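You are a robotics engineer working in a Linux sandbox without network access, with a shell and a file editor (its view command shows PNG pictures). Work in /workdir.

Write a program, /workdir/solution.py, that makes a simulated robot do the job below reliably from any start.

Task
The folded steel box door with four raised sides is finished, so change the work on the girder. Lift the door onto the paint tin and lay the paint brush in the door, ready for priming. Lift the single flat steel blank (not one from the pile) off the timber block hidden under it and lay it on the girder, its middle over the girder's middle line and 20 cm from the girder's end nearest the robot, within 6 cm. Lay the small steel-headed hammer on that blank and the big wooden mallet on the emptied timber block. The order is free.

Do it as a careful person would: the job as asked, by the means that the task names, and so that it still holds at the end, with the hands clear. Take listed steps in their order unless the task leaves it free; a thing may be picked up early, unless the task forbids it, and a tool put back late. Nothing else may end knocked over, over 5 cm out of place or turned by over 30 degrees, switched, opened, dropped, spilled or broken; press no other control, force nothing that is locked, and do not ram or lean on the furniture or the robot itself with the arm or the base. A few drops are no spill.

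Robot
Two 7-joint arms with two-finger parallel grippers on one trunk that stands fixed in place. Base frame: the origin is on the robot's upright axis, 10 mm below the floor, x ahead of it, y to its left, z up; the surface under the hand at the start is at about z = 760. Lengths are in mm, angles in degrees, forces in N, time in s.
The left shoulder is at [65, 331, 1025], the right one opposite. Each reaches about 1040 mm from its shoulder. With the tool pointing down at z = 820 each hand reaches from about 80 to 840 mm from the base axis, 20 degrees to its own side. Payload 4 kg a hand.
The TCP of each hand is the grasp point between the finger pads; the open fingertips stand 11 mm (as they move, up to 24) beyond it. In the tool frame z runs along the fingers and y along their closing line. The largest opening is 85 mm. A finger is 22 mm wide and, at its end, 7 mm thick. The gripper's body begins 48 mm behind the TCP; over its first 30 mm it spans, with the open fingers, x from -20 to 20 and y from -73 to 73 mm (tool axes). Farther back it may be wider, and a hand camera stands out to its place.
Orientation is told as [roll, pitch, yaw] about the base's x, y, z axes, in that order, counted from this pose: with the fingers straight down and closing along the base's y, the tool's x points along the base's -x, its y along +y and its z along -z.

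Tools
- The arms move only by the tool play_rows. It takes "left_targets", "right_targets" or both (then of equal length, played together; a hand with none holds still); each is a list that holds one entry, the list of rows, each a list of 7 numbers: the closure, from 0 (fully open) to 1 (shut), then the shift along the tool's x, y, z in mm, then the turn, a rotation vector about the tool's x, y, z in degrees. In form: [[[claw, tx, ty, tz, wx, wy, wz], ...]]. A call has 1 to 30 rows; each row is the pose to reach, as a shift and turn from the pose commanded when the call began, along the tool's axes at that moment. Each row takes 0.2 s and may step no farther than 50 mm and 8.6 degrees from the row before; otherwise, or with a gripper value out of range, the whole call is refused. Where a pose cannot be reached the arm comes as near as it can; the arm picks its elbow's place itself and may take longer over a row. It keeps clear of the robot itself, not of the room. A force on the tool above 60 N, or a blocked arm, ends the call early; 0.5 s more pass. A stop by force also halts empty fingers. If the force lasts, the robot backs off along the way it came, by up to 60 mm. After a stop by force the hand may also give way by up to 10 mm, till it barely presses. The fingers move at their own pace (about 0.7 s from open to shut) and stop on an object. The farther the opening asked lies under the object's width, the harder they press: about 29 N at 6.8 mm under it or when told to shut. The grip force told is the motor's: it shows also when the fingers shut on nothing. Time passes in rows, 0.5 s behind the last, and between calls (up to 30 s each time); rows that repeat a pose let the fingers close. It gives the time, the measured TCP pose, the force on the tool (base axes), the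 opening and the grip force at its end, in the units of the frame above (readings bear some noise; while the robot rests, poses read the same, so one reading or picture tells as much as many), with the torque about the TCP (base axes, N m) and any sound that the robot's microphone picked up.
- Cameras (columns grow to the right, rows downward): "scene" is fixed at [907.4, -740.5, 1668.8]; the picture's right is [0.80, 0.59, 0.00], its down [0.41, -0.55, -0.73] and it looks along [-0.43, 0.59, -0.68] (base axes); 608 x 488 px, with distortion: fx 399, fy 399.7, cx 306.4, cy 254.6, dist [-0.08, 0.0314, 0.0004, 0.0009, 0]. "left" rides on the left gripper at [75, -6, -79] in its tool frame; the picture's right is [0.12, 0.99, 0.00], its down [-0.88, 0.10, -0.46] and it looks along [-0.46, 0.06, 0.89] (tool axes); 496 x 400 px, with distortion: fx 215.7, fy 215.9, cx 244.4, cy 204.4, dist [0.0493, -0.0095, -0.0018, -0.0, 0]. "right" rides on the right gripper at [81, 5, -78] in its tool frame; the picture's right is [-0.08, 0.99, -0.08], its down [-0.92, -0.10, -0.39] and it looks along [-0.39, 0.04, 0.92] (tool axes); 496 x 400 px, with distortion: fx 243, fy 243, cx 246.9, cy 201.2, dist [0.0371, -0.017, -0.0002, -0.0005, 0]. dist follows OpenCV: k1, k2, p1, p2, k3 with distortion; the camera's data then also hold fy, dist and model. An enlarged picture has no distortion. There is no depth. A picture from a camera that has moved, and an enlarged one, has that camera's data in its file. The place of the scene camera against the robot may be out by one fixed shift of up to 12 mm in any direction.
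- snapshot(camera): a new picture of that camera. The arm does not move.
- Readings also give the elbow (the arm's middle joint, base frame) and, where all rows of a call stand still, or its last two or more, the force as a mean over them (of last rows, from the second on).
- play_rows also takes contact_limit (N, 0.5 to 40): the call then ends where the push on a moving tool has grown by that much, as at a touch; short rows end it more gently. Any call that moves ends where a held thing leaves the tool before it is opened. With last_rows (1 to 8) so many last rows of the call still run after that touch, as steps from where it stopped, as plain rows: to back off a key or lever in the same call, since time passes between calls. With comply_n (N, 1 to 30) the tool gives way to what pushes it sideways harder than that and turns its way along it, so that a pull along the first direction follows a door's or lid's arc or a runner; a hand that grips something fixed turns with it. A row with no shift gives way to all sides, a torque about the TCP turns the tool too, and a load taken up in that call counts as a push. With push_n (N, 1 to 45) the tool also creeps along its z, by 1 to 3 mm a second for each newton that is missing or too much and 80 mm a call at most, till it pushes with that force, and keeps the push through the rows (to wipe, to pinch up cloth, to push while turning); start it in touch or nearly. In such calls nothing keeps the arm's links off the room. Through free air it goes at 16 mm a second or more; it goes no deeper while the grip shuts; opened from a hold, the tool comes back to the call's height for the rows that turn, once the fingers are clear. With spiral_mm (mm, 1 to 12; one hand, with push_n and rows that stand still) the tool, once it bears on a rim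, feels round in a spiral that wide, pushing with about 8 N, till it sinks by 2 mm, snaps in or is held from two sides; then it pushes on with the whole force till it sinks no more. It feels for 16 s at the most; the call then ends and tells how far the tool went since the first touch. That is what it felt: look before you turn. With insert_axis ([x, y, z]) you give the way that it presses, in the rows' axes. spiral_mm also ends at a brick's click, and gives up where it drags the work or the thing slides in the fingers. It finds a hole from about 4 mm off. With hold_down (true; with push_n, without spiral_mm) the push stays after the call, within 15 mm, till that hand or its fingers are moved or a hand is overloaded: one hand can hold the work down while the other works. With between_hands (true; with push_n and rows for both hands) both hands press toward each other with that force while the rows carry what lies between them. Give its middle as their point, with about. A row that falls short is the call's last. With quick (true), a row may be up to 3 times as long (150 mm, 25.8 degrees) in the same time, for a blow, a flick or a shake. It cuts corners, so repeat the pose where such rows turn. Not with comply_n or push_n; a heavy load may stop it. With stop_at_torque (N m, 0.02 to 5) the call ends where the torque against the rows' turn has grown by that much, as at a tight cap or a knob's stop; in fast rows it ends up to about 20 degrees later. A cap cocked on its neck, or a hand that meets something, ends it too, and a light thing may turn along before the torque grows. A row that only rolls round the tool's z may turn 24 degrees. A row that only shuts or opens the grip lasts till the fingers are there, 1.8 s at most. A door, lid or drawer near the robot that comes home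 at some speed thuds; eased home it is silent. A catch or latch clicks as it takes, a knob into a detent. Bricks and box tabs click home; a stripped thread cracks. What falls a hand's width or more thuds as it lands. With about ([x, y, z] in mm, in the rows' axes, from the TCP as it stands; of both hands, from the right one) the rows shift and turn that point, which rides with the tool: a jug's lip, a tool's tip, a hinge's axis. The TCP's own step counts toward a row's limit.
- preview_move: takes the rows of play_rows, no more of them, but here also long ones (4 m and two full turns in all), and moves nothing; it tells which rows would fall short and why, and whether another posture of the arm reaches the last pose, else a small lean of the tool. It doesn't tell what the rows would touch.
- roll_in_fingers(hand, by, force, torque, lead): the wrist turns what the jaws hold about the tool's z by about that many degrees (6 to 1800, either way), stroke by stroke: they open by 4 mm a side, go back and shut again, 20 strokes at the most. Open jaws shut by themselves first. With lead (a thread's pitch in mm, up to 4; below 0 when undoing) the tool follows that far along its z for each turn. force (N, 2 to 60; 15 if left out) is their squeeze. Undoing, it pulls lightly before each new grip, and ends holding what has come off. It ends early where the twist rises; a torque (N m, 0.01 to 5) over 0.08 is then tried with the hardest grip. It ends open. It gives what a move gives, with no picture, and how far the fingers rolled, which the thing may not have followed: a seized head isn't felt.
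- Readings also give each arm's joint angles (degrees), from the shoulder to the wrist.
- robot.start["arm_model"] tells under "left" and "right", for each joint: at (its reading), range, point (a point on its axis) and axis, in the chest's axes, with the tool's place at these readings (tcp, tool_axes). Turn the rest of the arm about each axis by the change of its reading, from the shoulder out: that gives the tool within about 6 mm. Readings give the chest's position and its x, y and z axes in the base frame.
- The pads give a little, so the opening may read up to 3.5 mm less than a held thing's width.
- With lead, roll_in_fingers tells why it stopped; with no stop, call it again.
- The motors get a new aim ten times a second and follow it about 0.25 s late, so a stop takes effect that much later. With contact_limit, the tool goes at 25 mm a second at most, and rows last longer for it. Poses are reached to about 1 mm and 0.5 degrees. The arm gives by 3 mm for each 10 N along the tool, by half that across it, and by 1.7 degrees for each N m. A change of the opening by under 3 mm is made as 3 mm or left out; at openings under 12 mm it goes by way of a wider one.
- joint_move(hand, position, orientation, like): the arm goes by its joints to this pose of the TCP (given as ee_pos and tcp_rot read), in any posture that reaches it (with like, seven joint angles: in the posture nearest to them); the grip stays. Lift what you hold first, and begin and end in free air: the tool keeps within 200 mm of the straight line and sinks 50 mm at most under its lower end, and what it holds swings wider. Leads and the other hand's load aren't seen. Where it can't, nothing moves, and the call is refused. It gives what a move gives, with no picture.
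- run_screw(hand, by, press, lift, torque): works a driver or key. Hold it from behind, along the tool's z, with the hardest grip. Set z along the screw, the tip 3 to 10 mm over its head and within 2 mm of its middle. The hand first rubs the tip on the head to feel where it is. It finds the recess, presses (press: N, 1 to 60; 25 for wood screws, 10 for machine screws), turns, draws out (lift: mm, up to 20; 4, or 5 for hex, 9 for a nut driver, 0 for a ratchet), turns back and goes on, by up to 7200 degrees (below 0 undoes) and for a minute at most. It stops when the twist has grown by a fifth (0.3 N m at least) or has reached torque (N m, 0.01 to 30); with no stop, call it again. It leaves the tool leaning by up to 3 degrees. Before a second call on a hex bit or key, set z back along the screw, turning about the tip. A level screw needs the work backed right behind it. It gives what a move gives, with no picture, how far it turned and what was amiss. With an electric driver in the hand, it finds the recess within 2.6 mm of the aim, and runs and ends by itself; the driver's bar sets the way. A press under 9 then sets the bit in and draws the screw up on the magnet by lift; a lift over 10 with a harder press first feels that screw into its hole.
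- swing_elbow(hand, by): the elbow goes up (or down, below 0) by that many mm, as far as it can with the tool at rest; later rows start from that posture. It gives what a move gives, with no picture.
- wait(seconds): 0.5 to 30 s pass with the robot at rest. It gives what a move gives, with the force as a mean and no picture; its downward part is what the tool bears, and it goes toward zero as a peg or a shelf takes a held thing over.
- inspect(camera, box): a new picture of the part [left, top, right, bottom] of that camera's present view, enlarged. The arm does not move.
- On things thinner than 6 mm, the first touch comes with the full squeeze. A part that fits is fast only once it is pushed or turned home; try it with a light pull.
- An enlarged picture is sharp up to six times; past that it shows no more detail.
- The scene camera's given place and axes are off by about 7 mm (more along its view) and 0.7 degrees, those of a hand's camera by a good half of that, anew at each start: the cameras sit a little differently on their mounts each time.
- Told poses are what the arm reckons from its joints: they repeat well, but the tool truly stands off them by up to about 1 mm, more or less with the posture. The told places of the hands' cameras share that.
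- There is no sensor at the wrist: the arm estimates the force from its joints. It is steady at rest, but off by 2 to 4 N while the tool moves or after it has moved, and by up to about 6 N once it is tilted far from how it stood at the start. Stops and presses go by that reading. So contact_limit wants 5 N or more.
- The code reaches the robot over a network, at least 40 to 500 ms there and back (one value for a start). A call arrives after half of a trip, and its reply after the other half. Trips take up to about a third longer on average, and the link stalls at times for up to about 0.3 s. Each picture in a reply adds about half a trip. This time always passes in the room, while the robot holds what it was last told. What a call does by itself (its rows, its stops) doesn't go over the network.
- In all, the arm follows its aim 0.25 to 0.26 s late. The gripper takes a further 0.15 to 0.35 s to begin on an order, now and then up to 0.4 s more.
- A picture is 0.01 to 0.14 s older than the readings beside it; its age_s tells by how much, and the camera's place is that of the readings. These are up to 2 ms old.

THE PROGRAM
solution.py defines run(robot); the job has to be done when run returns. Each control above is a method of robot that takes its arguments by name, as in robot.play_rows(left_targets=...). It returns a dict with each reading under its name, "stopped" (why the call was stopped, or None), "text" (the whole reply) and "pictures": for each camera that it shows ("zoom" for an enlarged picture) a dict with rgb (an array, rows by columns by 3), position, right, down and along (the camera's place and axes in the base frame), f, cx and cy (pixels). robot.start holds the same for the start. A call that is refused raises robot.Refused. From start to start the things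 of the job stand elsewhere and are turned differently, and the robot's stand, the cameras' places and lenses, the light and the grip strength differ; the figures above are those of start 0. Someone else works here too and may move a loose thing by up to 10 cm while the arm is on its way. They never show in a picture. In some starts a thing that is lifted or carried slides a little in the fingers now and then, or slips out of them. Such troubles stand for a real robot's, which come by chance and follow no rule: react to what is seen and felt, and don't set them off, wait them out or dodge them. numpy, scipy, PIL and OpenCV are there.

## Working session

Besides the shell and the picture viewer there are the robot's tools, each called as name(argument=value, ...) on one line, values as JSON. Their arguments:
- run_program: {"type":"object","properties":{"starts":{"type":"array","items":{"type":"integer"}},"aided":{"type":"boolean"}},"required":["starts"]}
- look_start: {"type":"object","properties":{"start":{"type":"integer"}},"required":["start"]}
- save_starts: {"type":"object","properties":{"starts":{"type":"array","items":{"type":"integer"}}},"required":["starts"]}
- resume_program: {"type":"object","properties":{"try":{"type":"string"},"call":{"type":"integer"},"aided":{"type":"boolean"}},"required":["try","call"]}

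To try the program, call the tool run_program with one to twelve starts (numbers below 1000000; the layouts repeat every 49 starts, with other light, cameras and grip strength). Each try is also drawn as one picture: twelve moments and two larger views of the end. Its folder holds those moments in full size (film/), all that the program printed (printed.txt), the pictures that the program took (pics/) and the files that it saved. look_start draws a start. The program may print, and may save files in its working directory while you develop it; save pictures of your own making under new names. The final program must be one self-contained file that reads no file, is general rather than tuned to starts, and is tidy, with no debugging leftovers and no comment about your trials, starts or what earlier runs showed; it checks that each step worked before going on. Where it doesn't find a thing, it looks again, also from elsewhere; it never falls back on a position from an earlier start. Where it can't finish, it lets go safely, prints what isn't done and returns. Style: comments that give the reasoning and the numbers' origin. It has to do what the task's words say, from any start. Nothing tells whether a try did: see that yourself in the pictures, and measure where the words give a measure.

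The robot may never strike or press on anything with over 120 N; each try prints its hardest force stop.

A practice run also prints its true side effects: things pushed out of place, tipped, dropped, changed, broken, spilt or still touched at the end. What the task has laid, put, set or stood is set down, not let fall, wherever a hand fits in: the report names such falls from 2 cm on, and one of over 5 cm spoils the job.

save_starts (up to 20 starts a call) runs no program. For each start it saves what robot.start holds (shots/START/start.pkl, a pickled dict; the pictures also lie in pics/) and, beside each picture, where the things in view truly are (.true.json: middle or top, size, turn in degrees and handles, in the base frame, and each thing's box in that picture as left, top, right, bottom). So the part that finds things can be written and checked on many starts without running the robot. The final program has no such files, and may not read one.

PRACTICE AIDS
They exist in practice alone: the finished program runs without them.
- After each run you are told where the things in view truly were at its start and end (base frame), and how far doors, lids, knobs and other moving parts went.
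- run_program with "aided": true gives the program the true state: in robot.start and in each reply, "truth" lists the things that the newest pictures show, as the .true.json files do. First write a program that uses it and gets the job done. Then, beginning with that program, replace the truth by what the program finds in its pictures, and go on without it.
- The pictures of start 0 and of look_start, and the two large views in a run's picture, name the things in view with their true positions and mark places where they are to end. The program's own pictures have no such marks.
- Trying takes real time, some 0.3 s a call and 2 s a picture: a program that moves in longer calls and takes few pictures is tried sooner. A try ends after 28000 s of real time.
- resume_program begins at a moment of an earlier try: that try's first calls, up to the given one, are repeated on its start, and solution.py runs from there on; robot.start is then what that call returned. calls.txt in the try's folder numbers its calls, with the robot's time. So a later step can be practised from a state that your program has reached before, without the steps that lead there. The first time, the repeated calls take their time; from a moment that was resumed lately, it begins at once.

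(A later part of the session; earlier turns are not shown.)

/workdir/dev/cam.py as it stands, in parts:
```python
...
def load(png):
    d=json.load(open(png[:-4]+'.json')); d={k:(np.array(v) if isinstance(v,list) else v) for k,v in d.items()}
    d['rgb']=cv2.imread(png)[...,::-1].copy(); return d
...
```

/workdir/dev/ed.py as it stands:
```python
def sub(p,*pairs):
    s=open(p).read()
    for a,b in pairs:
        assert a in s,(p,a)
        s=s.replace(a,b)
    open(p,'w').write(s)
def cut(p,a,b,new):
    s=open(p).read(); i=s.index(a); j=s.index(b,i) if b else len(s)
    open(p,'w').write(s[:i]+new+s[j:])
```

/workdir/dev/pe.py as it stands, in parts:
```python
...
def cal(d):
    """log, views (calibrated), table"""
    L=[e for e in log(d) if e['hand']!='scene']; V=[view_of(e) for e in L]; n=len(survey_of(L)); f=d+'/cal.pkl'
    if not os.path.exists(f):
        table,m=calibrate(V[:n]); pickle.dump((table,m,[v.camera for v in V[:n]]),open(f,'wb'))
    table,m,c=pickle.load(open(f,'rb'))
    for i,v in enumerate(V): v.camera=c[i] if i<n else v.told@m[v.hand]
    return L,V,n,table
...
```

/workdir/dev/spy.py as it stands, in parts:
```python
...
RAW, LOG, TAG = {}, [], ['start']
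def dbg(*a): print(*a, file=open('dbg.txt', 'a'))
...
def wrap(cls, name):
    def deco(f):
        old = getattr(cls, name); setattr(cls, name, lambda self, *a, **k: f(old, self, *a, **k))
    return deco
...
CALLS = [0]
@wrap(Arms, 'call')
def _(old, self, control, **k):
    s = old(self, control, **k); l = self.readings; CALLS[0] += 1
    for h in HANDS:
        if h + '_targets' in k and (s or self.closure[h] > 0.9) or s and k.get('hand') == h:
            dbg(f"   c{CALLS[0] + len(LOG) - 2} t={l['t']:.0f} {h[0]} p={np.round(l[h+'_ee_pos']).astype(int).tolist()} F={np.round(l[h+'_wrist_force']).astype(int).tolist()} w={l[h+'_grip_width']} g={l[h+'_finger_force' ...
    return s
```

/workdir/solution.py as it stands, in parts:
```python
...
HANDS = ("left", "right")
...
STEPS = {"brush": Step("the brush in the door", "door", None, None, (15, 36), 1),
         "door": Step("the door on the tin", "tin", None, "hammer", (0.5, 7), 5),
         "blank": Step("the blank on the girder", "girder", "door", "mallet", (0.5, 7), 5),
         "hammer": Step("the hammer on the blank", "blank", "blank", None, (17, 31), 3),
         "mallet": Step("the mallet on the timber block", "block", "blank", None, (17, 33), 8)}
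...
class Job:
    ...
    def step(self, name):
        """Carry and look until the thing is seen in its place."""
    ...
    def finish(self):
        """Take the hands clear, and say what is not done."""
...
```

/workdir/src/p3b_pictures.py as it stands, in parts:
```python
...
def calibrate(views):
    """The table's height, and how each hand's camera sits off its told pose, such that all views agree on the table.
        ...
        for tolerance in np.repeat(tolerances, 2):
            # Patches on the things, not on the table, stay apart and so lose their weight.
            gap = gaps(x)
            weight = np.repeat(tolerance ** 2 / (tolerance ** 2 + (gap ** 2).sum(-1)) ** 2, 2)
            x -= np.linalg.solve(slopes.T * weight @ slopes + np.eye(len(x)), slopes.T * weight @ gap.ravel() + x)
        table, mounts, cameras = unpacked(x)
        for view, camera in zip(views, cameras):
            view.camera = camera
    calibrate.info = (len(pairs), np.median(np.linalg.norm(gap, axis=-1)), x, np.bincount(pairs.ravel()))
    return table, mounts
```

```bash
cd /workdir; cat src/p3c_match.py src/p3d_eyes.py
```

```text
# ---------------------------------------------------------------- finding things by their outlines
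# Points along a thing's edges, in its own frame. With a radius, the point lies on the axis of something round and
# the edge is its silhouette. An edge shows where one of its two faces is turned to the camera. Outlines run
# anticlockwise; `shade` weighs edge_field's three vectors. Each part has to be seen for itself.
Edges = namedtuple("Edges", "point tangent radius faces shade part")
ANY, WOOD, DARK = (1, 0, 0), (0.35, 0.65, 0), (0.6, 0, 0.4)


def edges_along(corners, spacing, radius=0, faces=(Z, Z), shade=ANY, part=0):
    corners = np.array(corners, float)
    gone = np.r_[0, np.cumsum(np.linalg.norm(np.diff(corners, axis=0), axis=-1))]
    count = max(round(gone[-1] / spacing), 1)
    at = (np.arange(count) + 0.5) * gone[-1] / count
    behind, point, ahead = (np.transpose([np.interp(at + d, gone, values) for values in corners.T]) for d in (-1, 0, 1))
    return Edges(point, (ahead - behind) / 2, np.interp(at, gone, radius + 0 * gone), np.tile(faces, (count, 1, 1)),
                 np.tile(shade, (count, 1)), np.full(count, part))


def ring_edges(frame, radius, spacing, **options):
    """The rim of a cylinder's end, which faces along the frame's z."""
    count = round(2 * np.pi * radius / spacing)
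    return [edges_along(carried(T, [(radius, -2, 0), (radius, 2, 0)]), spacing, faces=(T[:3, 0], T[:3, 2]), **options)
            for T in frame @ spin(Z, np.arange(count) * 360 / count)]


def box_edges(half, height, spacing):
    """The top's outline and the foot's. Long sides and ends are parts, since each fixes one direction."""
    corners, edges = rectangle(half), []
    for i, out in enumerate((Y, -X, -Y, X)):
        side = corners[[i, (i + 1) % 4]]
        edges += [edges_along(np.c_[side, [height] * 2], spacing, part=i % 2),
                  edges_along(np.c_[side, [0, 0]], 3 * spacing, faces=(out, out), part=i % 2)]
    return edges


def rod_edges(axis, radius, spacing, **options):
    return [edges_along(np.array(axis)[::way], spacing, np.broadcast_to(radius, len(axis))[::way], **options) for way in (1, -1)]


def edges_of(name):
    if name == "door":
        edges = box_edges(DOOR, RIM, 12)
    elif name == "block":
        edges = box_edges(BLOCK, TRESTLE, 8)
    elif name == "blank":
        outline = np.c_[blank_outline(), np.ones(20)]
        edges = [edges_along([a, b], 12, part=int(a[1] != b[1])) for a, b in zip(outline, np.roll(outline, -1, 0))]
    elif name == "girder":
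        y = GIRDER_WIDTH / 2
        edges = [edges_along([(0, s * y, TRESTLE), (400, s * y, TRESTLE)], 12) for s in (1, -1)]
        edges += [edges_along([(0, y, TRESTLE), (0, -y, TRESTLE)], 4, part=1),
                  edges_along([(0, y, 0), (0, -y, 0)], 8, faces=(-X, -X), part=1)]
    elif name == "tin":       # the lid's rim, its inner ring, the foot and the sides
        edges = ring_edges(shift(z=TIN_HEIGHT), TIN_RADIUS, 8) + ring_edges(shift(z=TIN_HEIGHT - 2), 52, 16)
        edges += ring_edges(spin(X, 180), TIN_RADIUS, 16) + rod_edges([0 * Z, TIN_HEIGHT * Z], TIN_RADIUS, 16)
    elif name == "brush":     # the handle, its end at the ferrule, the bristles and the ferrule's sides
        handle = np.roll(tool_outline(name)[::-1], 10, 0)[2:-2]
        edges = [edges_along(handle, 6, shade=WOOD), edges_along([(15, -24, 16), (15, 24, 16)], 6, shade=WOOD),
                 edges_along([(53, -25, 12), (109, -25, 10), (109, 25, 10), (53, 25, 12), (53, -25, 12)], 6, shade=DARK, part=1)]
        edges += [edges_along([(15, y, 10), (53, y, 10)], 6, part=1) for y in (25, -25)]
    else:
        x, radius, z = np.array(TOOLS[name.split()[-1]].half_widths, float)[:6 if name == "hammer" else 5].T
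        edges = rod_edges(np.c_[x, 0 * x, z], radius, 9, shade=WOOD)
        if name == "hammer":  # its head is faint on a dark table, so the handle's two ends count as a third part
            edges += [edges_along([(x[0], 9, z[0]), (x[0], -9, z[0])], 2, shade=WOOD, part=2)]
            edges += [edges_along([(115, -6, 18), (115, 6, 18)], 2, faces=(Z - X, Z - X), shade=WOOD, part=2)]
            edges += rod_edges([(85, 0, 12), (110, 0, 13)], (9, 8.5), 5, shade=WOOD, part=2)
            for s in (1, -1):
                edges += rod_edges([(125.5, s * y, 13) for y in (11, 19, 28, 39)], (11, 7.5, 10.5, 10.5), 4, shade=DARK, part=1)
                edges += [edges_along([(125.5 + s * x, s * 42.5, 13) for x in (6, -6)], 3, shade=DARK, part=1)]
        else:
            edges += rod_edges([(MALLET_HEAD, y, 42) for y in (-62, 0, 62)], (41.5, 39.5, 41.5), 8, shade=WOOD, part=1)
            for end in (90, -90):
                edges += ring_edges(shift(MALLET_HEAD, 0, 42) @ spin(X, end) @ shift(z=72), 35, 12, part=1)
    edges = Edges(*map(np.concatenate, zip(*edges)))
    if name == "laid mallet":       # wood on wood, with the handle dipping
        edges = edges._replace(point=carried(MALLET_DIP, edges.point), shade=0 * edges.shade + ANY)
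    return edges


# For each thing: the height of its main outline, and after what turn it looks the same again.
LOOKS = {"door": (RIM, 180), "blank": (1, 180), "girder": (TRESTLE, 360), "block": (TRESTLE, 180), "tin": (TIN_HEIGHT, 1),
         "brush": (10, 360), "hammer": (12, 360), "mallet": (36, 360), "laid mallet": (30, 360)}
EDGES = {name: edges_of(name) for name in LOOKS}


def unit(vectors):
    return vectors / (np.linalg.norm(vectors, axis=-1, keepdims=True) + 1e-9)


def expected_field(outward, shade):
    """What edge_field gives at edges with these outward directions, scaled such that their product is 1."""
    x, y = outward.T
    return np.c_[x * x - y * y, 2 * x * y, x, y, x, y] * np.repeat(shade, 2, -1)


def likely_poses(name, views, masks, area, support, count):
    """The poses on this support at which the thing's outline best fits the views, all laid out at its height."""
    (height, period), edges = LOOKS[name], EDGES[name]
    chart = chart_of(area, support + height, 4.0)
    field, seen = 0, 0.5
    for view, mask in zip(views, masks):
        image, mask = view.from_above(chart, mask)
        mask = cv2.erode(mask, np.ones((3, 3), np.uint8))[..., None]
        field, seen = field + edge_field(image)[..., :4] * mask, seen + mask
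    outward = unit(np.cross(edges.tangent, Z))
    flat = (np.abs(edges.point[:, 2] - height) < 25)
    points, outward = (edges.point + edges.radius[:, None] * outward)[flat] / chart.step, outward[flat]
    reach = int(np.linalg.norm(points[:, :2], axis=-1).max()) + 2
    field = np.pad(blurred((field / seen).astype(np.float32), 1.2), ((reach, reach), (reach, reach), (0, 0)))
    yaws = np.linspace(0, period, int(np.radians(period) * reach / 3.5) + 1, endpoint=False)     # 3.5 cells at the far end
    fits = []
    for turn in spin(Z, yaws):
        stencil = np.zeros((2 * reach + 1, 2 * reach + 1, 4), np.float32)
        column, row = (carried(turn, points)[:, :2].round().astype(int) + reach).T
        np.add.at(stencil, (row, column), expected_field(carried(turn, outward)[:, :2], edges.shade[flat])[:, :4])
        fits.append(cv2.matchTemplate(field, stencil, cv2.TM_CCORR))
    fits, poses = np.array(fits), []
    for _ in range(count):
        k, row, column = np.unravel_index(fits.argmax(), fits.shape)
        poses.append(lying(*(chart.corner[:2] + chart.step * np.array([column, row])), support, yaws[k]))
        alike = np.abs(wrapped((yaws - yaws[k]) * 360 / period)) < 25
        fits[alike, max(row - 5, 0):row + 6, max(column - 5, 0):column + 6] = -np.inf
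    return poses


def edges_in(view, mask, edges, T):
    """Where the edges lie in this view, their outward directions there, and whether they show."""
    point, tangent = carried(T, edges.point), edges.tangent @ T[:3, :3].T
    to_camera = unit(view.camera[:3, 3] - point)
    aside = np.cross(tangent, to_camera)
    point = point + edges.radius[:, None] * unit(aside)
    at = view.pixels(point)
    along = unit(view.pixels(point + tangent) - at)
    shows = (edges.faces @ T[:3, :3].T * to_camera[:, None]).sum(-1).max(-1) > 0.15
    shows &= (np.linalg.norm(aside, axis=-1) > 0.3) & (sampled(mask, at[None])[0] > 0)
    return at, np.c_[-along[:, 1], along[:, 0]], shows


def sampled(image, at):
    return cv2.remap(image, np.clip(at, -9, 9999).astype(np.float32), None, cv2.INTER_LINEAR)


# fit: how well the edges match, up to 1. share: how much of the outline is in sight. in_sight: how well that matches.
Sighting = namedtuple("Sighting", "fit share in_sight pose")
CHANCE = 0.25              # the fit of an outline laid anywhere on the table


def judged(name, views, masks, T):
    edges, total, count = EDGES[name], 0, 0
    for view, mask in zip(views, masks):
        at, outward, shows = edges_in(view, mask, edges, T)
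        # The outlines are known to 1.5 mm, so the best within that is taken.
        slack = np.linspace(-1, 1, 5) * (0.4 + 1.5 * view.K[0, 0] / np.linalg.norm(view.camera[:3, 3] - T[:3, 3]))
        across = sampled(view.edges, at[:, None] + slack[:, None] * outward[:, None])
        match = (across * expected_field(outward, edges.shade)[:, None]).sum(-1).max(-1)
        total, count = total + np.clip((match - 0.3) / 0.5, 0, 1) * shows, count + shows
    # Hidden edges count as matching by chance, with less weight than those in sight.
    match, weight = np.where(count, total / np.maximum(count, 1), CHANCE), np.where(count, 1, 0.4)
    parts = np.bincount(edges.part, match * weight) / np.bincount(edges.part, weight)
    return Sighting(parts.prod() ** (1 / len(parts)), np.mean(count > 0), match @ (count > 0) / max((count > 0).sum(), 1), T)


def fitted(name, views, masks, T):
    """Slide and turn the thing until its edges lie on those of the pictures, seeking them ever closer by."""
    edges = EDGES[name]
    for scope in (7, 5, 4, 3, 2, 2):      # mm
        normal, pull = np.diag([0.2, 0.2, 2.0]), np.zeros(3)
        for view, mask in zip(views, masks):
            at, outward, shows = edges_in(view, mask, edges, T)
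            if not shows.any():
                continue
            scale = view.K[0, 0] / np.maximum((carried(T, edges.point) - view.camera[:3, 3]) @ view.camera[:3, 2], 50)
            offsets = np.linspace(-2.5, 2.5, 31) * scope
            across = sampled(view.edges, at[:, None] + (scale[:, None] * offsets)[..., None] * outward[:, None])
            match = np.maximum((across * expected_field(outward, edges.shade)[:, None]).sum(-1), 0)
            match = match ** 2 * np.exp(-0.5 * (offsets / scope) ** 2)
            weight = shows * match.max(-1) / (match.max(-1) + 0.1)
            slopes = np.array([((edges_in(view, mask, edges, T @ step)[0] - at) * outward).sum(-1) / scale
                               for step in (shift(x=1), shift(y=1), spin(Z, 1))])
            normal += slopes * weight @ slopes.T
            pull += slopes * weight @ (match @ offsets / (match.sum(-1) + 1e-9))
        x, y, yaw = np.linalg.solve(normal, pull)
        T = T @ lying(x, y, 0, yaw)
    return judged(name, views, masks, T)


# ---------------------------------------------------------------- keeping track of the things
# The fit from which a sighting is believed: between that of the thing itself and that of its best look-alike,
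# such as an outline slid along its own long edges.
SURE = {"door": 0.6, "blank": 0.65, "girder": 0.42, "block": 0.55, "tin": 0.38,
        "brush": 0.6, "hammer": 0.57, "mallet": 0.6, "laid mallet": 0.48}
# Each thing's top: its outline, and its height in the thing's frame.
TOPS = {"door": (rectangle(DOOR), 1), "blank": (blank_outline(), 1), "block": (rectangle(BLOCK), TRESTLE),
        "girder": (rectangle((800, GIRDER_WIDTH / 2)) + (800, 0), TRESTLE),
        "tin": (spin(Z, np.arange(0, 360, 15))[:, :2, 0] * TIN_RADIUS, TIN_HEIGHT)}
NEARBY = 380.0             # half a sheet, and more than the 100 mm by which someone may move a thing


def weight_of(name, T):
    """The frame under the thing's centre of mass."""
    return T @ shift(TOOLS[name].mass_at) if name in TOOLS else T


def bearing(things, name, T, support):
    """How far inside the support's top the weight of a thing at T bears; below 0 if it does not lie on it."""
    outline, height = TOPS[support]
    place = seen_from(things[support], weight_of(name, T))[:3, 3]
    return inside(outline, place[:2]) if abs(place[2] - height) < 8 else -np.inf


def apart(name, A, B):
    """How far two poses of a thing differ: along it, across it, and in turn as the way of a point 150 mm out."""
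    change, period = seen_from(A, B), LOOKS[name][1]
    return np.abs([*change[:2, 3], 150 * np.radians(wrapped(yaw_of(change) * 360 / period) * period / 360)])


class Eyes:
    """Knows where each thing was last seen or is expected, and which of these places are in doubt."""

    def __init__(self, arms):
        self.arms, self.table, self.mounts = arms, NOMINAL_TABLE, None
        self.things, self.doubtful = {}, set()

    def view(self, hand, reply=None):
        reply = reply or self.arms.robot.snapshot(camera=hand)
        view = View(reply["pictures"][hand], hand, self.arms.pose(hand), self.arms.width(hand))
        if self.mounts:
            view.camera = view.told @ self.mounts[hand]
        return view

    def view_from(self, hand, pose):
        self.arms.rest(OTHER[hand], self.table)
        self.arms.travel(hand, pose, self.table)
        return self.view(hand)

    def survey(self, askew=0):
        return [self.view_from(hand, looking((x, y, self.table + height), span, yaw + askew, lean, roll))
                for hand, views in SURVEY.items() for (x, y, height), span, yaw, lean, roll in views]

    def look_round(self):
        """Calibrate the cameras, and find the table and all things for the first time."""
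        views = [self.view(hand, self.arms.robot.start) for hand in HANDS] + self.survey()
        self.table, self.mounts = calibrate(views)
        # Higher things first, since they hide lower ones, and the hammer after its look-alike, the mallet.
        for name in ("door", "blank", "tin", "brush", "mallet", "hammer"):
            height = TRESTLE if name in ("door", "blank") else 0
            self.accept(name, *self.search(name, views, WORK_AREA, height)[0])
            # Girder and block are hidden yet. Until they are seen, these guesses serve to keep clear of them.
            if name == "door":
                self.things["girder"] = self.things[name] @ shift(-DOOR[0], 0, -TRESTLE)
            if name == "blank":
                self.things["block"] = self.things[name] @ shift(z=-TRESTLE)
        self.doubtful |= {"girder", "block"}

    def accept(self, name, margin, pose):
        if LOOKS[name][1] == 180 and abs(yaw_of(pose)) > 90:      # x away from the robot
            pose = pose @ spin(Z, 180)
        self.things[name] = pose
        (self.doubtful.discard if margin > 0 else self.doubtful.add)(name)

    def setting(self, name, views, level, held=None):
        """How a thing looks at this level, and the views with the masks of where nothing hides it."""
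        look = "laid mallet" if name == "mallet" and level > self.table + 100 else name
        solids = obstacles({**self.things, **(held or {})}, name)
        return look, views, [view.unhidden(solids, level + LOOKS[look][0]) for view in views]

    def search(self, name, views, area, height):
        """Poses of the thing at this height over the table, each with its margin over SURE; the best first."""
        setting = self.setting(name, views, self.table + height)
        found = [fitted(*setting, T) for T in likely_poses(*setting, area, self.table + height, 8)]
        return [(s.fit - SURE[setting[0]], s.pose) for s in sorted(found, key=lambda s: -s.fit)]

    def search_all_tops(self, name, views, area):
        """The best pose of the thing on the table or on anything else that can bear it."""
        things = self.things
        supports = {"door": ("tin", "girder"), "blank": ("girder", "block")}.get(name, TOPS if name in TOOLS else ())
        # On the table a blank is one from the pile.
        found = [] if name == "blank" else self.search(name, views, area, 0)
        for height in {TRESTLE if things[s][2, 3] + TOPS[s][1] > self.table + 168 else TIN_HEIGHT for s in supports}:
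            found += [(margin, T) for margin, T in self.search(name, views, area, height)
                      if max(bearing(things, name, T, s) for s in supports) > -25]
        if name == "girder":      # it is not moved, and runs where it ran
            found = [(margin, T) for margin, T in found if apart(name, things[name], T)[1:].max() < 60]
        return max(found, key=lambda pair: pair[0], default=(-1, things[name]))

    def where_expected(self, name, views, held=None):
        """The sighting of the thing close by its known pose, and that sighting's margin over SURE."""
        T = self.things[name]
        setting = self.setting(name, views, T[2, 3], held)
        sighting = fitted(*setting, T)
        return sighting, sighting.fit - SURE[setting[0]]

    def look_at(self, name):
        """Look at the thing's place from two sides, and from up to two more until it is clearly seen there or nearby."""
        target, views = (self.things[name] @ shift(z=LOOKS[name][0]))[:3, 3], []
        while len(views) < 4:
            views.append(self.view_from(*fresh_view(target, self.table, obstacles(self.things, name),
                                                    [view.camera[:3, 3] for view in views], self.arms.pose)))
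            if len(views) > 1:
                sighting, margin = self.where_expected(name, views)
                best = margin, sighting.pose
                if margin < 0.1 and not (name == "girder" and margin > 0):
                    nearby = self.search_all_tops(name, views, (target[:2] - NEARBY, target[:2] + NEARBY))
                    best = max(best, nearby, key=lambda pair: pair[0])
                if best[0] > 0:
                    self.accept(name, *best)
                    return True
        return False

    def settle(self, name):
        """Find the thing anew if its place is in doubt: first round that place, then everywhere."""
        if name in self.doubtful and not self.look_at(name):
            last_seen = self.things[name]
            self.accept(name, *self.search_all_tops(name, self.survey(askew=8), WORK_AREA))
            if name in self.doubtful and not self.look_at(name):
                self.things[name] = last_seen
                raise Setback(f"the {name} was not found")

    def has_moved(self, name, hands, tolerance=7.0, held=None):
        """Whether these hands, from where they are, see that the thing is no longer at its known pose.

        `held` gives the present pose of what they hold, since that hides part of the view."""
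        T, views = self.things[name], [self.view(hand) for hand in hands]
        sighting, margin = self.where_expected(name, views, held)
        if sighting.share < 0.3:
            return False
        if sighting.in_sight < 0.8 * SURE[name] or (apart(name, T, sighting.pose) * [0.6, 1, 0.6]).max() > tolerance:
            return True
        # A handle pushed along itself still lies on its old edges, so a tool must not fit better elsewhere.
        if name in TOOLS:
            better, other = self.search(name, views, (T[:2, 3] - NEARBY, T[:2, 3] + NEARBY), T[2, 3] - self.table)[0]
            return better > margin + 0.05 and apart(name, T, other).max() > 15
        return False
```

```bash
cd /workdir; ls runs/012_start42; cut -c1-170 runs/012_start42/dbg.txt | head -120; cut -c1-200 runs/012_start42/printed.txt | head; grep -n -i refus runs/012_start42/calls.txt | head -5; wc -l runs/012_start42/calls.txt
```

```text
calls.txt
dbg.txt
film
film.png
log.pkls
pics
printed.txt
solution.py
 seen door #12 margin 0.29 [605. -62. 925.] 0 err [1. 1. 1.] tilt 0
 seen blank #12 margin 0.23 [506. 318. 925.] 0 err [0. 1. 0.] tilt 0
 seen tin #12 margin 0.18 [ 629. -399.  748.] -1 err [1. 1. 1.] tilt 0
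 seen brush #12 margin 0.25 [ 277. -156.  748.] -87 err [1. 1. 1.] tilt 0
 seen mallet #12 margin 0.23 [275. 228. 748.] -90 err [0. 0. 0.] tilt 5
 seen hammer #12 margin 0.27 [ 293. -505.  748.] -10 err [0. 1. 2.] tilt 1
table 747.9 748.0
CARRY brush to door room 52 right goal [605. -62. 926.] cpu 17
  confirm brush #13 fit 0.89 share 1.00 in_sight 0.89 [0. 0. 0.]
  confirm brush #14 fit 0.75 share 1.00 in_sight 0.77 [1. 1. 0.]
   c31 t=96 r p=[275, -124, 774] F=[2, 2, -1] w=26.8 g=34 
   c32 t=103 r p=[275, -123, 1049] F=[0, -2, -4] w=26.8 g=34 
   c33 t=104 r p=[380, -96, 1049] F=[-1, -2, -1] w=0.0 g=27 stopped in row 6 (right hand): the held thing left the tool; the comma
   truth moved paint brush [276.0, -155.0, 756.0] [268.0, -139.0, 755.0] -96.0 179
  find brush #16 fit 0.00 share 1.00 in_sight 0.01 [2. 2. 4.]
 seen brush #16 margin 0.33 [ 270. -139.  748.] -96 err [0. 2. 1.] tilt 179
CARRY brush to door room 52 right goal [605. -62. 926.] cpu 20
  confirm brush #17 fit 0.91 share 1.00 in_sight 0.91 [0. 0. 0.]
  confirm brush #18 fit 0.84 share 1.00 in_sight 0.85 [2. 1. 0.]
   c47 t=147 r p=[273, -108, 775] F=[1, 0, 0] w=25.9 g=34 
   c48 t=154 r p=[273, -107, 1050] F=[0, 0, -2] w=24.5 g=34 
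   c49 t=158 r p=[582, -39, 1049] F=[-1, 0, -2] w=24.5 g=34 
   truth moved paint brush [268.0, -139.0, 755.0] [606.0, -63.0, 1030.0] -45.0 180
  support door #19 fit 0.67 share 0.35 in_sight 0.99 [0. 0. 0.]
   c51 t=160 r p=[582, -40, 988] F=[1, 0, -1] w=24.5 g=34 
   c52 t=166 r p=[583, -38, 953] F=[-1, 1, 1] w=24.5 g=34 stopped in row 27 (right hand): the force on the tool changed by as mu
   truth moved paint brush [606.0, -63.0, 1030.0] [606.0, -62.0, 934.0] -45.0 179
  find brush #21 fit 0.92 share 1.00 in_sight 0.92 [2. 1. 0.]
 seen brush #21 margin 0.32 [607. -63. 926.] -45 err [2. 0. 0.] tilt 179
CARRY door to tin room 50 left right goal [ 629. -417.  906.] cpu 28
  confirm door #23 fit 0.77 share 0.60 in_sight 0.93 [1. 0. 0.]
  confirm door #25 fit 0.71 share 0.46 in_sight 0.95 [2. 0. 0.]
   c73 t=216 l p=[576, 76, 961] F=[0, 2, 4] w=2.9 g=29 
   c73 t=216 r p=[619, -201, 955] F=[0, 1, 1] w=2.0 g=34 
   c74 t=218 l p=[576, 76, 1006] F=[1, -2, -4] w=2.9 g=29 
   c74 t=218 r p=[619, -201, 1000] F=[0, -1, -7] w=2.0 g=34 
   truth moved folded box door [604.0, -61.0, 925.0] [604.0, -62.0, 970.0] -90.0 0
   truth moved paint brush [606.0, -62.0, 934.0] [607.0, -63.0, 979.0] -45.0 179
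  support tin #26 fit 0.59 share 0.50 in_sight 0.73 [0. 1. 1.]
   c76 t=222 l p=[637, -275, 1004] F=[1, -2, -3] w=2.9 g=34 
   c76 t=222 r p=[605, -554, 994] F=[-1, 3, -6] w=2.3 g=34 
   c77 t=224 l p=[641, -276, 980] F=[1, 1, -2] w=2.9 g=29 
   c77 t=224 r p=[604, -554, 971] F=[1, -3, -9] w=2.0 g=34 
   c78 t=230 l p=[639, -276, 946] F=[1, 0, -2] w=2.9 g=29 stopped in row 28 (left hand): the force on the tool changed by as muc
   c78 t=230 r p=[606, -554, 936] F=[-1, -1, -6] w=2.0 g=34 stopped in row 28 (left hand): the force on the tool changed by as muc
   truth moved folded box door [604.0, -62.0, 970.0] [630.0, -417.0, 906.0] -106.0 0
   truth moved paint brush [607.0, -63.0, 979.0] [632.0, -418.0, 915.0] -61.0 179
  find door #28 fit 0.78 share 0.68 in_sight 0.89 [1. 0. 1.]
 seen door #28 margin 0.18 [ 630. -417.  906.] -16 err [0. 0. 0.] tilt 0
  find brush #30 fit 0.96 share 1.00 in_sight 0.97 [0. 1. 1.]
 seen brush #30 margin 0.36 [ 632. -418.  907.] -61 err [0. 0. 1.] tilt 179
  find girder #32 fit 0.72 share 0.93 in_sight 0.79 [5. 4. 0.]
 seen girder #32 margin 0.30 [441. -57. 748.] 0 err [2. 3. 0.] tilt 0
CARRY blank to girder room 12 left right goal [613. -42. 925.] cpu 34
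  find blank #34 fit 0.89 share 0.85 in_sight 0.93 [1. 0. 0.]
 seen blank #34 margin 0.24 [506. 318. 925.] 0 err [0. 1. 0.] tilt 0
CARRY blank to girder room 11 left right goal [613. -42. 925.] cpu 39
  find blank #36 fit 0.90 share 0.86 in_sight 0.94 [0. 0. 0.]
 seen blank #36 margin 0.25 [505. 318. 925.] 0 err [1. 1. 0.] tilt 0
CARRY blank to girder room 11 left right goal [613. -42. 925.] cpu 44
  find blank #38 fit 0.90 share 0.86 in_sight 0.94 [0. 0. 0.]
 seen blank #38 margin 0.25 [506. 318. 925.] 0 err [0. 1. 0.] tilt 0
CARRY blank to girder room 11 left right goal [613. -42. 925.] cpu 50
  find blank #40 fit 0.89 share 0.85 in_sight 0.94 [0. 0. 0.]
 seen blank #40 margin 0.24 [506. 318. 925.] 0 err [0. 1. 0.] tilt 0
CARRY blank to girder room 11 left right goal [613. -42. 925.] cpu 55
  find blank #42 fit 0.90 share 0.85 in_sight 0.94 [0. 0. 0.]
 seen blank #42 margin 0.25 [506. 318. 925.] 0 err [0. 1. 0.] tilt 0
CARRY blank to girder room 11 left right goal [613. -42. 925.] cpu 60
  find blank #44 fit 0.90 share 0.86 in_sight 0.94 [0. 0. 0.]
 seen blank #44 margin 0.25 [506. 318. 925.] 0 err [0. 1. 0.] tilt 0
  find door #46 fit 0.79 share 0.67 in_sight 0.90 [0. 0. 0.]
 seen door #46 margin 0.19 [ 630. -417.  906.] -16 err [0. 0. 0.] tilt 0
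  find brush #48 fit 0.96 share 1.00 in_sight 0.96 [0. 0. 0.]
 seen brush #48 margin 0.36 [ 631. -419.  907.] -61 err [0. 1. 0.] tilt 179
  find blank #50 fit 0.87 share 0.87 in_sight 0.91 [0. 0. 0.]
 seen blank #50 margin 0.22 [506. 317. 925.] 0 err [0. 2. 0.] tilt 0
CARRY blank to girder room 11 left right goal [613. -42. 925.] cpu 66
  find blank #52 fit 0.89 share 0.86 in_sight 0.93 [0. 0. 0.]
 seen blank #52 margin 0.24 [506. 318. 925.] 0 err [0. 1. 0.] tilt 0
CARRY blank to girder room 11 left right goal [613. -42. 925.] cpu 71
  find blank #54 fit 0.90 share 0.86 in_sight 0.95 [0. 0. 0.]
 seen blank #54 margin 0.25 [506. 318. 925.] 0 err [0. 1. 0.] tilt 0
CARRY blank to girder room 11 left right goal [613. -42. 925.] cpu 76
  find blank #56 fit 0.89 share 0.85 in_sight 0.94 [0. 0. 0.]
 seen blank #56 margin 0.24 [505. 318. 925.] 0 err [1. 1. 0.] tilt 0
CARRY blank to girder room 11 left right goal [613. -42. 925.] cpu 80
  find blank #58 fit 0.90 share 0.86 in_sight 0.94 [0. 0. 0.]
 seen blank #58 margin 0.25 [505. 318. 925.] 0 err [1. 1. 0.] tilt 0
CARRY blank to girder room 11 left right goal [613. -42. 925.] cpu 85
  find blank #60 fit 0.89 share 0.86 in_sight 0.94 [0. 0. 0.]
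 seen blank #60 margin 0.24 [505. 318. 925.] 0 err [1. 1. 0.] tilt 0
CARRY blank to girder room 11 left right goal [613. -42. 925.] cpu 90
  find blank #62 fit 0.90 share 0.86 in_sight 0.94 [0. 0. 0.]
 seen blank #62 margin 0.25 [506. 318. 925.] 0 err [0. 1. 0.] tilt 0
While moving the brush: it slipped out of the fingers.
While moving the blank: joint_move was refused: it found no way there; nothing moved.
While moving the blank: joint_move was refused: it found no way there; nothing moved.
While moving the blank: joint_move was refused: it found no way there; nothing moved.
While moving the blank: joint_move was refused: it found no way there; nothing moved.
While moving the blank: joint_move was refused: it found no way there; nothing moved.
While moving the blank: joint_move was refused: it found no way there; nothing moved.
While moving the blank: joint_move was refused: it found no way there; nothing moved.
While moving the blank: joint_move was refused: it found no way there; nothing moved.
While moving the blank: joint_move was refused: it found no way there; nothing moved.
234 runs/012_start42/calls.txt
```

```bash
cd /workdir; sed -n 92,125p runs/012_start42/calls.txt | cut -c1-330
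```

```text
92 259.0 s snapshot
93 261.9 s joint_move
94 262.0 s snapshot
95 264.8 s joint_move
96 264.8 s snapshot
97 275.6 s joint_move
98 279.1 s joint_move
99 280.1 s joint_move
100 281.6 s play_rows
101 286.1 s joint_move
102 290.8 s joint_move
103 292.1 s play_rows
104 294.5 s joint_move
105 296.3 s joint_move
106 296.4 s snapshot
107 299.4 s joint_move
108 299.5 s snapshot
109 309.1 s joint_move
110 310.6 s play_rows
111 315.2 s joint_move
112 319.8 s joint_move
113 321.2 s play_rows
114 323.5 s joint_move
115 325.4 s joint_move
116 325.5 s snapshot
117 328.5 s joint_move
118 328.6 s snapshot
119 338.2 s joint_move
120 339.7 s play_rows
121 344.3 s joint_move
122 348.9 s joint_move
123 350.3 s play_rows
124 352.7 s joint_move
125 354.5 s joint_move
```

```bash
cd /workdir; cat dev/lg.py dev/pe.py mk.sh dev/ed.py
```

```text
import pickle,cv2,numpy as np
def log(d):
    import os
    if os.path.exists(d+'/log.pkl'): L=pickle.load(open(d+'/log.pkl','rb'))
    else:
        L=[]; f=open(d+'/log.pkls','rb')
        while f.peek(1): L.append(pickle.load(f))
    for e in L: e['pic']['rgb']=cv2.imdecode(e['pic']['rgb'],1)
    return L
if __name__=='__main__':
    import sys; from sheet import *
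    L=log(sys.argv[1]); S=[(i,e) for i,e in enumerate(L) if any(e['tag'].startswith(a) or a==str(i) for a in sys.argv[4:])]
    save('v/sheet.png',sheet([e['pic']['rgb'] for i,e in S],int(sys.argv[2]),float(sys.argv[3]),[f"{i} {e['tag']} {e['hand'][0]}" for i,e in S]))
import sys,time,glob,os; sys.path.insert(0,'dev')
for f in sorted(glob.glob('src/p[1-4]*.py')): exec(compile(open(f).read(),f,'exec'))
from lg import log
from sheet import sheet,save
np.set_printoptions(precision=1,suppress=True,linewidth=200)
NAMES = {'door':('folded box door',90),'blank':('sheet metal blank',90),'block':('timber block',90),'tin':('paint tin',0),'brush':('paint brush',0),'hammer':('ball-pein hammer',0),'mallet':('wooden mallet',0)}
def view_of(e):
    v=View(e['pic'],e['hand'],e['poses'][e['hand']],e['widths'][e['hand']]); v.rgb=cv2.undistort(e['pic']['rgb'],v.K,np.array(e['pic']['dist'])); return v
def true_things(e):
    raw=e['raw']; table=raw['steel girder']['foot_top_z'][0]; g=raw['steel girder']; o={'girder':lying(*g['centre'][:2],table,0)}; a=o['girder'][:2,3]-e['girder'][:2,3]; o['girder']=o['girder']@spin(Z,np.degrees(np.arctan2(a[1],a[0])))@shift(-800)
    for k,(n,dy) in NAMES.items():
        if n not in raw: continue
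        t=raw[n]; z={'door':t['centre'][2]-1,'blank':t['centre'][2]-1,'brush':t['centre'][2]-9,'hammer':t['centre'][2]-12,'mallet':t['centre'][2]-32}.get(k,table)
        if abs(z-table)<4: z=table
        o[k]=lying(*t['centre'][:2],z,t['yaw']+dy)
    return table,o
def survey_of(L): return [e for e in L if e['tag'] in('start','survey') and e['hand']!='scene']
import pickle
def cal(d):
    """log, views (calibrated), table"""
    L=[e for e in log(d) if e['hand']!='scene']; V=[view_of(e) for e in L]; n=len(survey_of(L)); f=d+'/cal.pkl'
    if not os.path.exists(f):
        table,m=calibrate(V[:n]); pickle.dump((table,m,[v.camera for v in V[:n]]),open(f,'wb'))
    table,m,c=pickle.load(open(f,'rb'))
    for i,v in enumerate(V): v.camera=c[i] if i<n else v.told@m[v.hand]
    return L,V,n,table
def crop(v,T,hx,hy,s,im=None):
    y,x=np.mgrid[hy:-hy:-s,-hx:hx:s]; p=v.pixels(carried(T,np.stack([x,y,0*x],-1))).astype(np.float32)
    return cv2.remap(v.rgb if im is None else im,p[...,0],p[...,1],cv2.INTER_CUBIC),cv2.remap(v.free,p[...,0],p[...,1],cv2.INTER_NEAREST)
def err(name,T,true):
    D=seen_from(true,T); p=LOOKS[name][1]; return D[0,3],D[1,3],(wrapped(yaw_of(D)*360/p)*p/360 if p>1 else 0)
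def overlay(v,name,T,size=(480,400),part=None):
    E=EDGES[name]; at,out,sh=edges_in(v,v.free,E,T); sel=sh&((E.part==part) if part is not None else True)
    if sel.sum()<3: return np.zeros((size[1],size[0],3),np.uint8)
    lo,hi=at[sel].min(0)-8,at[sel].max(0)+8; k=min((np.array(size)/(hi-lo)).min(),8); o=np.array(size)/2-k*(lo+hi)/2
    im=cv2.warpAffine(v.rgb,np.array([[k,0,o[0]],[0,k,o[1]]]),size,flags=cv2.INTER_CUBIC)
    for p,n in zip(at[sh]*k+o,out[sh]):
        cv2.line(im,tuple(p.round().astype(int)),tuple((p+5*n).round().astype(int)),(0,255,255),1); cv2.circle(im,tuple(p.round().astype(int)),1,(0,255,0),-1)
    return im
#!/bin/bash
cd /workdir
cat src/p*.py > solution.py
if [ "$1" = spy ]; then cat dev/spy.py >> solution.py; fi
python -c "import ast;ast.parse(open('solution.py').read())" && wc -l solution.py
def sub(p,*pairs):
    s=open(p).read()
    for a,b in pairs:
        assert a in s,(p,a)
        s=s.replace(a,b)
    open(p,'w').write(s)
def cut(p,a,b,new):
    s=open(p).read(); i=s.index(a); j=s.index(b,i) if b else len(s)
    open(p,'w').write(s[:i]+new+s[j:])
```

```bash
cd /workdir; export OMP_NUM_THREADS=1; python - <<'E'
import sys; sys.path.insert(0,'dev')
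from ed import *
cut('dev/spy.py',"@wrap(Arms, 'call')",None,'''@wrap(Arms, 'call')
def _(old, self, control, **k):
    keep = lambda l: {a: b for a, b in l.items() if a not in ('pictures', 'truth', 'text')}
    try:
        s = old(self, control, **k)
    except Setback as e:
        dbg('   REFUSED', str(e)[:90], {a: np.round(b, 1).tolist() if a != 'hand' else b for a, b in k.items() if 'targets' not in a}, 'from', self.readings.get(k.get('hand', '') + '_joint angles'))
        pickle.dump((None, control, k, str(e), keep(self.readings)), open('calls.pkls', 'ab')); raise
    l = self.readings; CALLS[0] += 1; n = CALLS[0] + len(LOG) - 2
    if CALLS[0] == 1: pickle.dump((0, 'start', {}, None, keep(self.robot.start)), open('calls.pkls', 'ab'))
    pickle.dump((n, control, k, s, keep(l)), open('calls.pkls', 'ab'))
    for h in HANDS:
        if h + '_targets' in k and (s or self.closure[h] > 0.9) or s and k.get('hand') == h:
            dbg(f"   c{n} t={l['t']:.0f} {h[0]} p={np.round(l[h+'_ee_pos']).astype(int).tolist()} F={np.round(l[h+'_wrist_force']).astype(int).tolist()} w={l[h+'_grip_width']} g={l[h+'_finger_force']:.0f}", (s or '')[:70])
    return s
_print = print
def print(*a, **k):
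    _print(*a, **k)
    if not k: dbg('PRINT', *a)
''')
sub('src/p3b_pictures.py',("    calibrate.info = (len(pairs), np.median(np.linalg.norm(gap, axis=-1)), x, np.bincount(pairs.ravel()))\n",""))
E
cat > dev/res.py <<'E'
"""res.py rundir logindex [body]: solution.py = spy build whose run() continues with the state at that picture"""
import sys,subprocess; sys.path.insert(0,'dev')
from pe import *
d,i=sys.argv[1],int(sys.argv[2])
L,V,n,table=cal(d); table,m,c=pickle.load(open(d+'/cal.pkl','rb'))
subprocess.run(['./mk.sh','spy'])
body=sys.argv[3] if len(sys.argv)>3 else "for name in STEPS: job.step(name)\njob.finish()"
body=''.join('    '+l+'\n' for l in body.split('\n'))
open('solution.py','a').write(f'''
def run(robot):
    job = Job(robot); e = job.eyes; e.table = {table}; arms = job.arms
    e.mounts = {{k: np.array(v) for k, v in { {k:v.tolist() for k,v in m.items()} }.items()}}
    e.things.update({{k: np.array(v) for k, v in { {k:v.tolist() for k,v in L[i]['things'].items()} }.items()}})
    job.edge = -150
'''+body)
E
python dev/res.py runs/012_start42 32 "name, carry, support = job.next_carry('blank')
for h, o in carry.holds.items(): dbg(h, o.posture, o.approach[0])
dbg(robot.start.keys())
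job.take(name, carry.holds, SHEET_OPENING)"
```

```text
1685 solution.py
```

resume_program(try="012_start42", call=96, aided=true)

```text
start 42: the program crashed; ended at 286 s after 6 calls; force stops 0; side effects: none; picture: runs/013_start42/film.png
truly, at the start (base frame, mm): folded box door middle [604.0, -61.0, 925.0], turned -90.0 degrees; paint tin middle [630.0, -399.0, 827.0], turned 115.0 degrees; paint brush middle [276.0, -155.0, 756.0], turned -87.0 degrees; sheet metal blank middle [506.0, 319.0, 925.0], turned -90.0 degrees; steel girder middle [1239.0, -60.0, 836.0], turned -90.0 degrees; ball-pein hammer middle [293.0, -506.0, 759.0], turned -9.0 degrees; wooden mallet middle [275.0, 228.0, 779.0], turned -90.0 degrees; timber block middle [506.0, 319.0, 836.0], turned -90.0 degrees; right side flange of the seventh blank middle [505.0, 157.0, 925.0], turned to 0.0 degrees (shut 0.0, open 90.0); right side hem of the seventh blank middle [505.0, 128.0, 925.0], turned to 0.0 degrees (shut 0.0, open 90.0); left side hem of the folded box door middle [605.0, 76.0, 966.0], turned to 172.0 degrees (shut 0.0, open 90.0); lock end hem of the folded box door middle [436.0, -61.0, 966.0], turned to 172.0 degrees (shut 0.0, open 90.0); left side flange of the folded box door middle [605.0, 77.0, 948.0], turned to 90.0 degrees (shut 0.0, open 90.0); lock end flange of the folded box door middle [435.0, -61.0, 948.0], turned to 90.0 degrees (shut 0.0, open 90.0); right side hem of the folded box door middle [604.0, -199.0, 966.0], turned to 172.0 degrees (shut 0.0, open 90.0); lock end flange of the seventh blank middle [314.0, 319.0, 925.0], turned to 0.0 degrees (shut 0.0, open 90.0)
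truly, at the end (base frame, mm): folded box door middle [630.0, -417.0, 906.0], turned -106.0 degrees; paint tin middle [630.0, -399.0, 827.0], turned 115.0 degrees; paint brush middle [632.0, -418.0, 915.0], turned -61.0 degrees; sheet metal blank middle [506.0, 319.0, 925.0], turned -90.0 degrees; steel girder middle [1239.0, -60.0, 836.0], turned -90.0 degrees; wooden mallet middle [275.0, 228.0, 779.0], turned -90.0 degrees; left side hem of the seventh blank middle [506.0, 509.0, 925.0], turned to -0.0 degrees (shut 0.0, open 90.0); left side flange of the seventh blank middle [506.0, 480.0, 925.0], turned to -0.0 degrees (shut 0.0, open 90.0); hinge end hem of the folded box door middle [792.0, -462.0, 947.0], turned to 172.0 degrees (shut 0.0, open 90.0); hinge end flange of the seventh blank middle [697.0, 318.0, 925.0], turned to -0.0 degrees (shut 0.0, open 90.0); hinge end flange of the folded box door middle [792.0, -463.0, 929.0], turned to 90.0 degrees (shut 0.0, open 90.0); right side hem of the folded box door middle [592.0, -549.0, 947.0], turned to 172.1 degrees (shut 0.0, open 90.0); hinge end hem of the seventh blank middle [726.0, 318.0, 925.0], turned to -0.0 degrees (shut 0.0, open 90.0); left side hem of the folded box door middle [667.0, -284.0, 947.0], turned to 172.0 degrees (shut 0.0, open 90.0); right side flange of the folded box door middle [592.0, -550.0, 929.0], turned to 89.9 degrees (shut 0.0, open 90.0); left side flange of the folded box door middle [667.0, -283.0, 929.0], turned to 90.0 degrees (shut 0.0, open 90.0)
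truly, parts that move: right side flange of the seventh blank turns from 0 (shut) to 90 (open) degrees: 0 at the start, 0 to 0 on the way, 0 at the end; right side hem of the seventh blank turns from 0 (shut) to 90 (open) degrees: 0 at the start, 0 to 0 on the way, 0 at the end; left side hem of the folded box door turns from 0 (shut) to 90 (open) degrees: 172 at the start, 172 to 172 on the way, 172 at the end; lock end hem of the folded box door turns from 0 (shut) to 90 (open) degrees: 172 at the start, 172 to 172 on the way, 172 at the end; left side flange of the folded box door turns from 0 (shut) to 90 (open) degrees: 90 at the start, 90 to 90 on the way, 90 at the end; lock end flange of the folded box door turns from 0 (shut) to 90 (open) degrees: 90 at the start, 90 to 90 on the way, 90 at the end; right side hem of the folded box door turns from 0 (shut) to 90 (open) degrees: 172 at the start, 172 to 172.1 on the way, 172.1 at the end; lock end flange of the seventh blank turns from 0 (shut) to 90 (open) degrees: 0 at the start, 0 to 0 on the way, 0 at the end
Traceback (most recent call last):
  File "solution.py", line 1695, in run
    job.take(name, carry.holds, SHEET_OPENING)
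    ~~~~~~~~^^^^^^^^^^^^^^^^^^^^^^^^^^^^^^^^^^
  File "solution.py", line 1506, in take
    arms.travel(hand, hold.approach[0], table, hold.posture)
    ~~~~~~~~~~~^^^^^^^^^^^^^^^^^^^^^^^^^^^^^^^^^^^^^^^^^^^^^
  File "solution.py", line 1361, in travel
    stopped = self.call("joint_move", hand=hand, position=poses[at, :3, 3].tolist(),
  File "solution.py", line 1628, in <lambda>
    old = getattr(cls, name); setattr(cls, name, lambda self, *a, **k: f(old, self, *a, **k))
                                                                       ~^^^^^^^^^^^^^^^^^^^^
  File "solution.py", line 1671, in _
    s = old(self, control, **k)
  File "solution.py", line 1257, in call
    raise Setback(f"{control} was refused: {refusal}") from None
<run_path>.Setback: joint_move was refused: it found no way there; nothing moved
```

```bash
cd /workdir; cut -c1-400 runs/013_start42/dbg.txt; cat > dev/cl.py <<'E'
import pickle,sys,numpy as np
def calls(d):
    f=open(d+'/calls.pkls','rb'); C=[]
    while f.peek(1): C.append(pickle.load(f))
    return C
if __name__=='__main__':
    a,b=(int(x) for x in sys.argv[2:4]); last=0
    for n,c,k,s,l in calls(sys.argv[1]):
        last=n or last
        if a<=last<=b:
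            hs=[k['hand']] if 'hand' in k else [h for h in('left','right') if h+'_targets' in k]
            for h in hs: print(n,c,h[0],'t%.0f'%l['t'],'p',np.round(l[h+'_ee_pos']).astype(int),'q',np.round(l[h+'_joint angles']).astype(int),'like',np.round(k.get('like',[])).astype(int),'F',np.round(l[h+'_wrist_force']).astype(int),'w',l[h+'_grip_width'],(s or '')[:50])
E
python dev/cl.py runs/013_start42 -5 100
```

```text
left [-67.5  62.1 -34.3  65.1 -54.6  92.1  27.8] [[   0.9    0.     0.5  591.9]
 [   0.5    0.    -0.9  553.8]
 [  -0.     1.     0.  1075.4]
 [   0.     0.     0.     1. ]]
right [ 25.6  30.6   0.  142.1  54.5 -85.7 -96. ] [[   1.    -0.     0.2  343.7]
 [  -0.2    0.     1.    84.7]
 [  -0.    -1.     0.  1075.4]
 [   0.     0.     0.     1. ]]
dict_keys(['stopped', 'text', 't', 'left_ee_pos', 'left_tcp_rot', 'left_wrist_force', 'left_ft_torque', 'left_grip_width', 'left_finger_force', 'left_joint angles', 'left_elbow', 'right_ee_pos', 'right_tcp_rot', 'right_wrist_force', 'right_ft_torque', 'right_grip_width', 'right_finger_force', 'right_joint angles', 'right_elbow', 'chest position', 'chest axes', 'taken', 'truth', 'pictures', 'arm_mo
   REFUSED joint_move was refused: it found no way there; nothing moved {'hand': 'right', 'position': [545.7, 66.3, 1304.2], 'orientation': [-102.4, 36.6, 145.2], 'like': [21.0, 15.1, 1.6, 109.8, 50.4, -60.8, -93.0]} from [1.8, 9.9, 10.6, 94.0, 23.6, 16.3, -26.9]
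-1 joint_move r t276 p [ 330 -520 1148] q [-20   2  16  86  -1  92  36] like [-35   2   0  86   0  92  35] F [1 0 0] w 33.7 
0 joint_move l t279 p [ 587  541 1147] q [-67  55 -34  63 -56  94  22] like [-67  55 -35  63 -56  93  22] F [-1 -1  2] w 34.0 
1 joint_move l t280 p [ 592  554 1128] q [-67  59 -34  62 -57  94  23] like [-68  58 -35  63 -56  94  22] F [-1  0  1] w 34.0 
2 play_rows l t281 p [ 591  554 1075] q [-67  63 -33  64 -55  93  28] like [] F [-1 -2  4] w 34.0 
3 joint_move r t286 p [ 697 -454 1217] q [  2  10  11  94  24  16 -27] like [  0  10   9  94  25  16 -28] F [ 2 -1  0] w 33.7 
None joint_move r t286 p [ 697 -454 1217] q [  2  10  11  94  24  16 -27] like [ 21  15   2 110  50 -61 -93] F [ 2 -1  0] w 33.7 joint_move was refused: it found no way there; not
```

```bash
cd /workdir; export OMP_NUM_THREADS=1; tail -3 runs/013_start42/calls.txt; python dev/res.py runs/012_start42 32 "now = np.array(arms.readings['right_joint angles']); goal = np.array([21.0, 15.1, 1.6, 109.8, 50.4, -60.8, -93.0])
for s in (1, .9, .8, .7, .6, .5, .4, .3, .2, .1, 1, .9, .8, .7, .6, .5):
    q = now + s * (goal - now); T = arms.chain('right', q[None])[0][0]
    o = Rotation.from_matrix((T @ DOWN)[:3, :3]).as_euler('xyz', degrees=True)
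    try:
        arms.call('joint_move', hand='right', position=T[:3, 3].tolist(), orientation=o.tolist(), like=q.tolist())
        dbg(s, 'ok', q, arms.readings['right_joint angles'], arms.readings['t'], arms.readings['text'][:200])
    except Setback: pass"
```

```text
99 280.0 s joint_move
100 281.3 s play_rows
101 285.9 s joint_move
1685 solution.py
```

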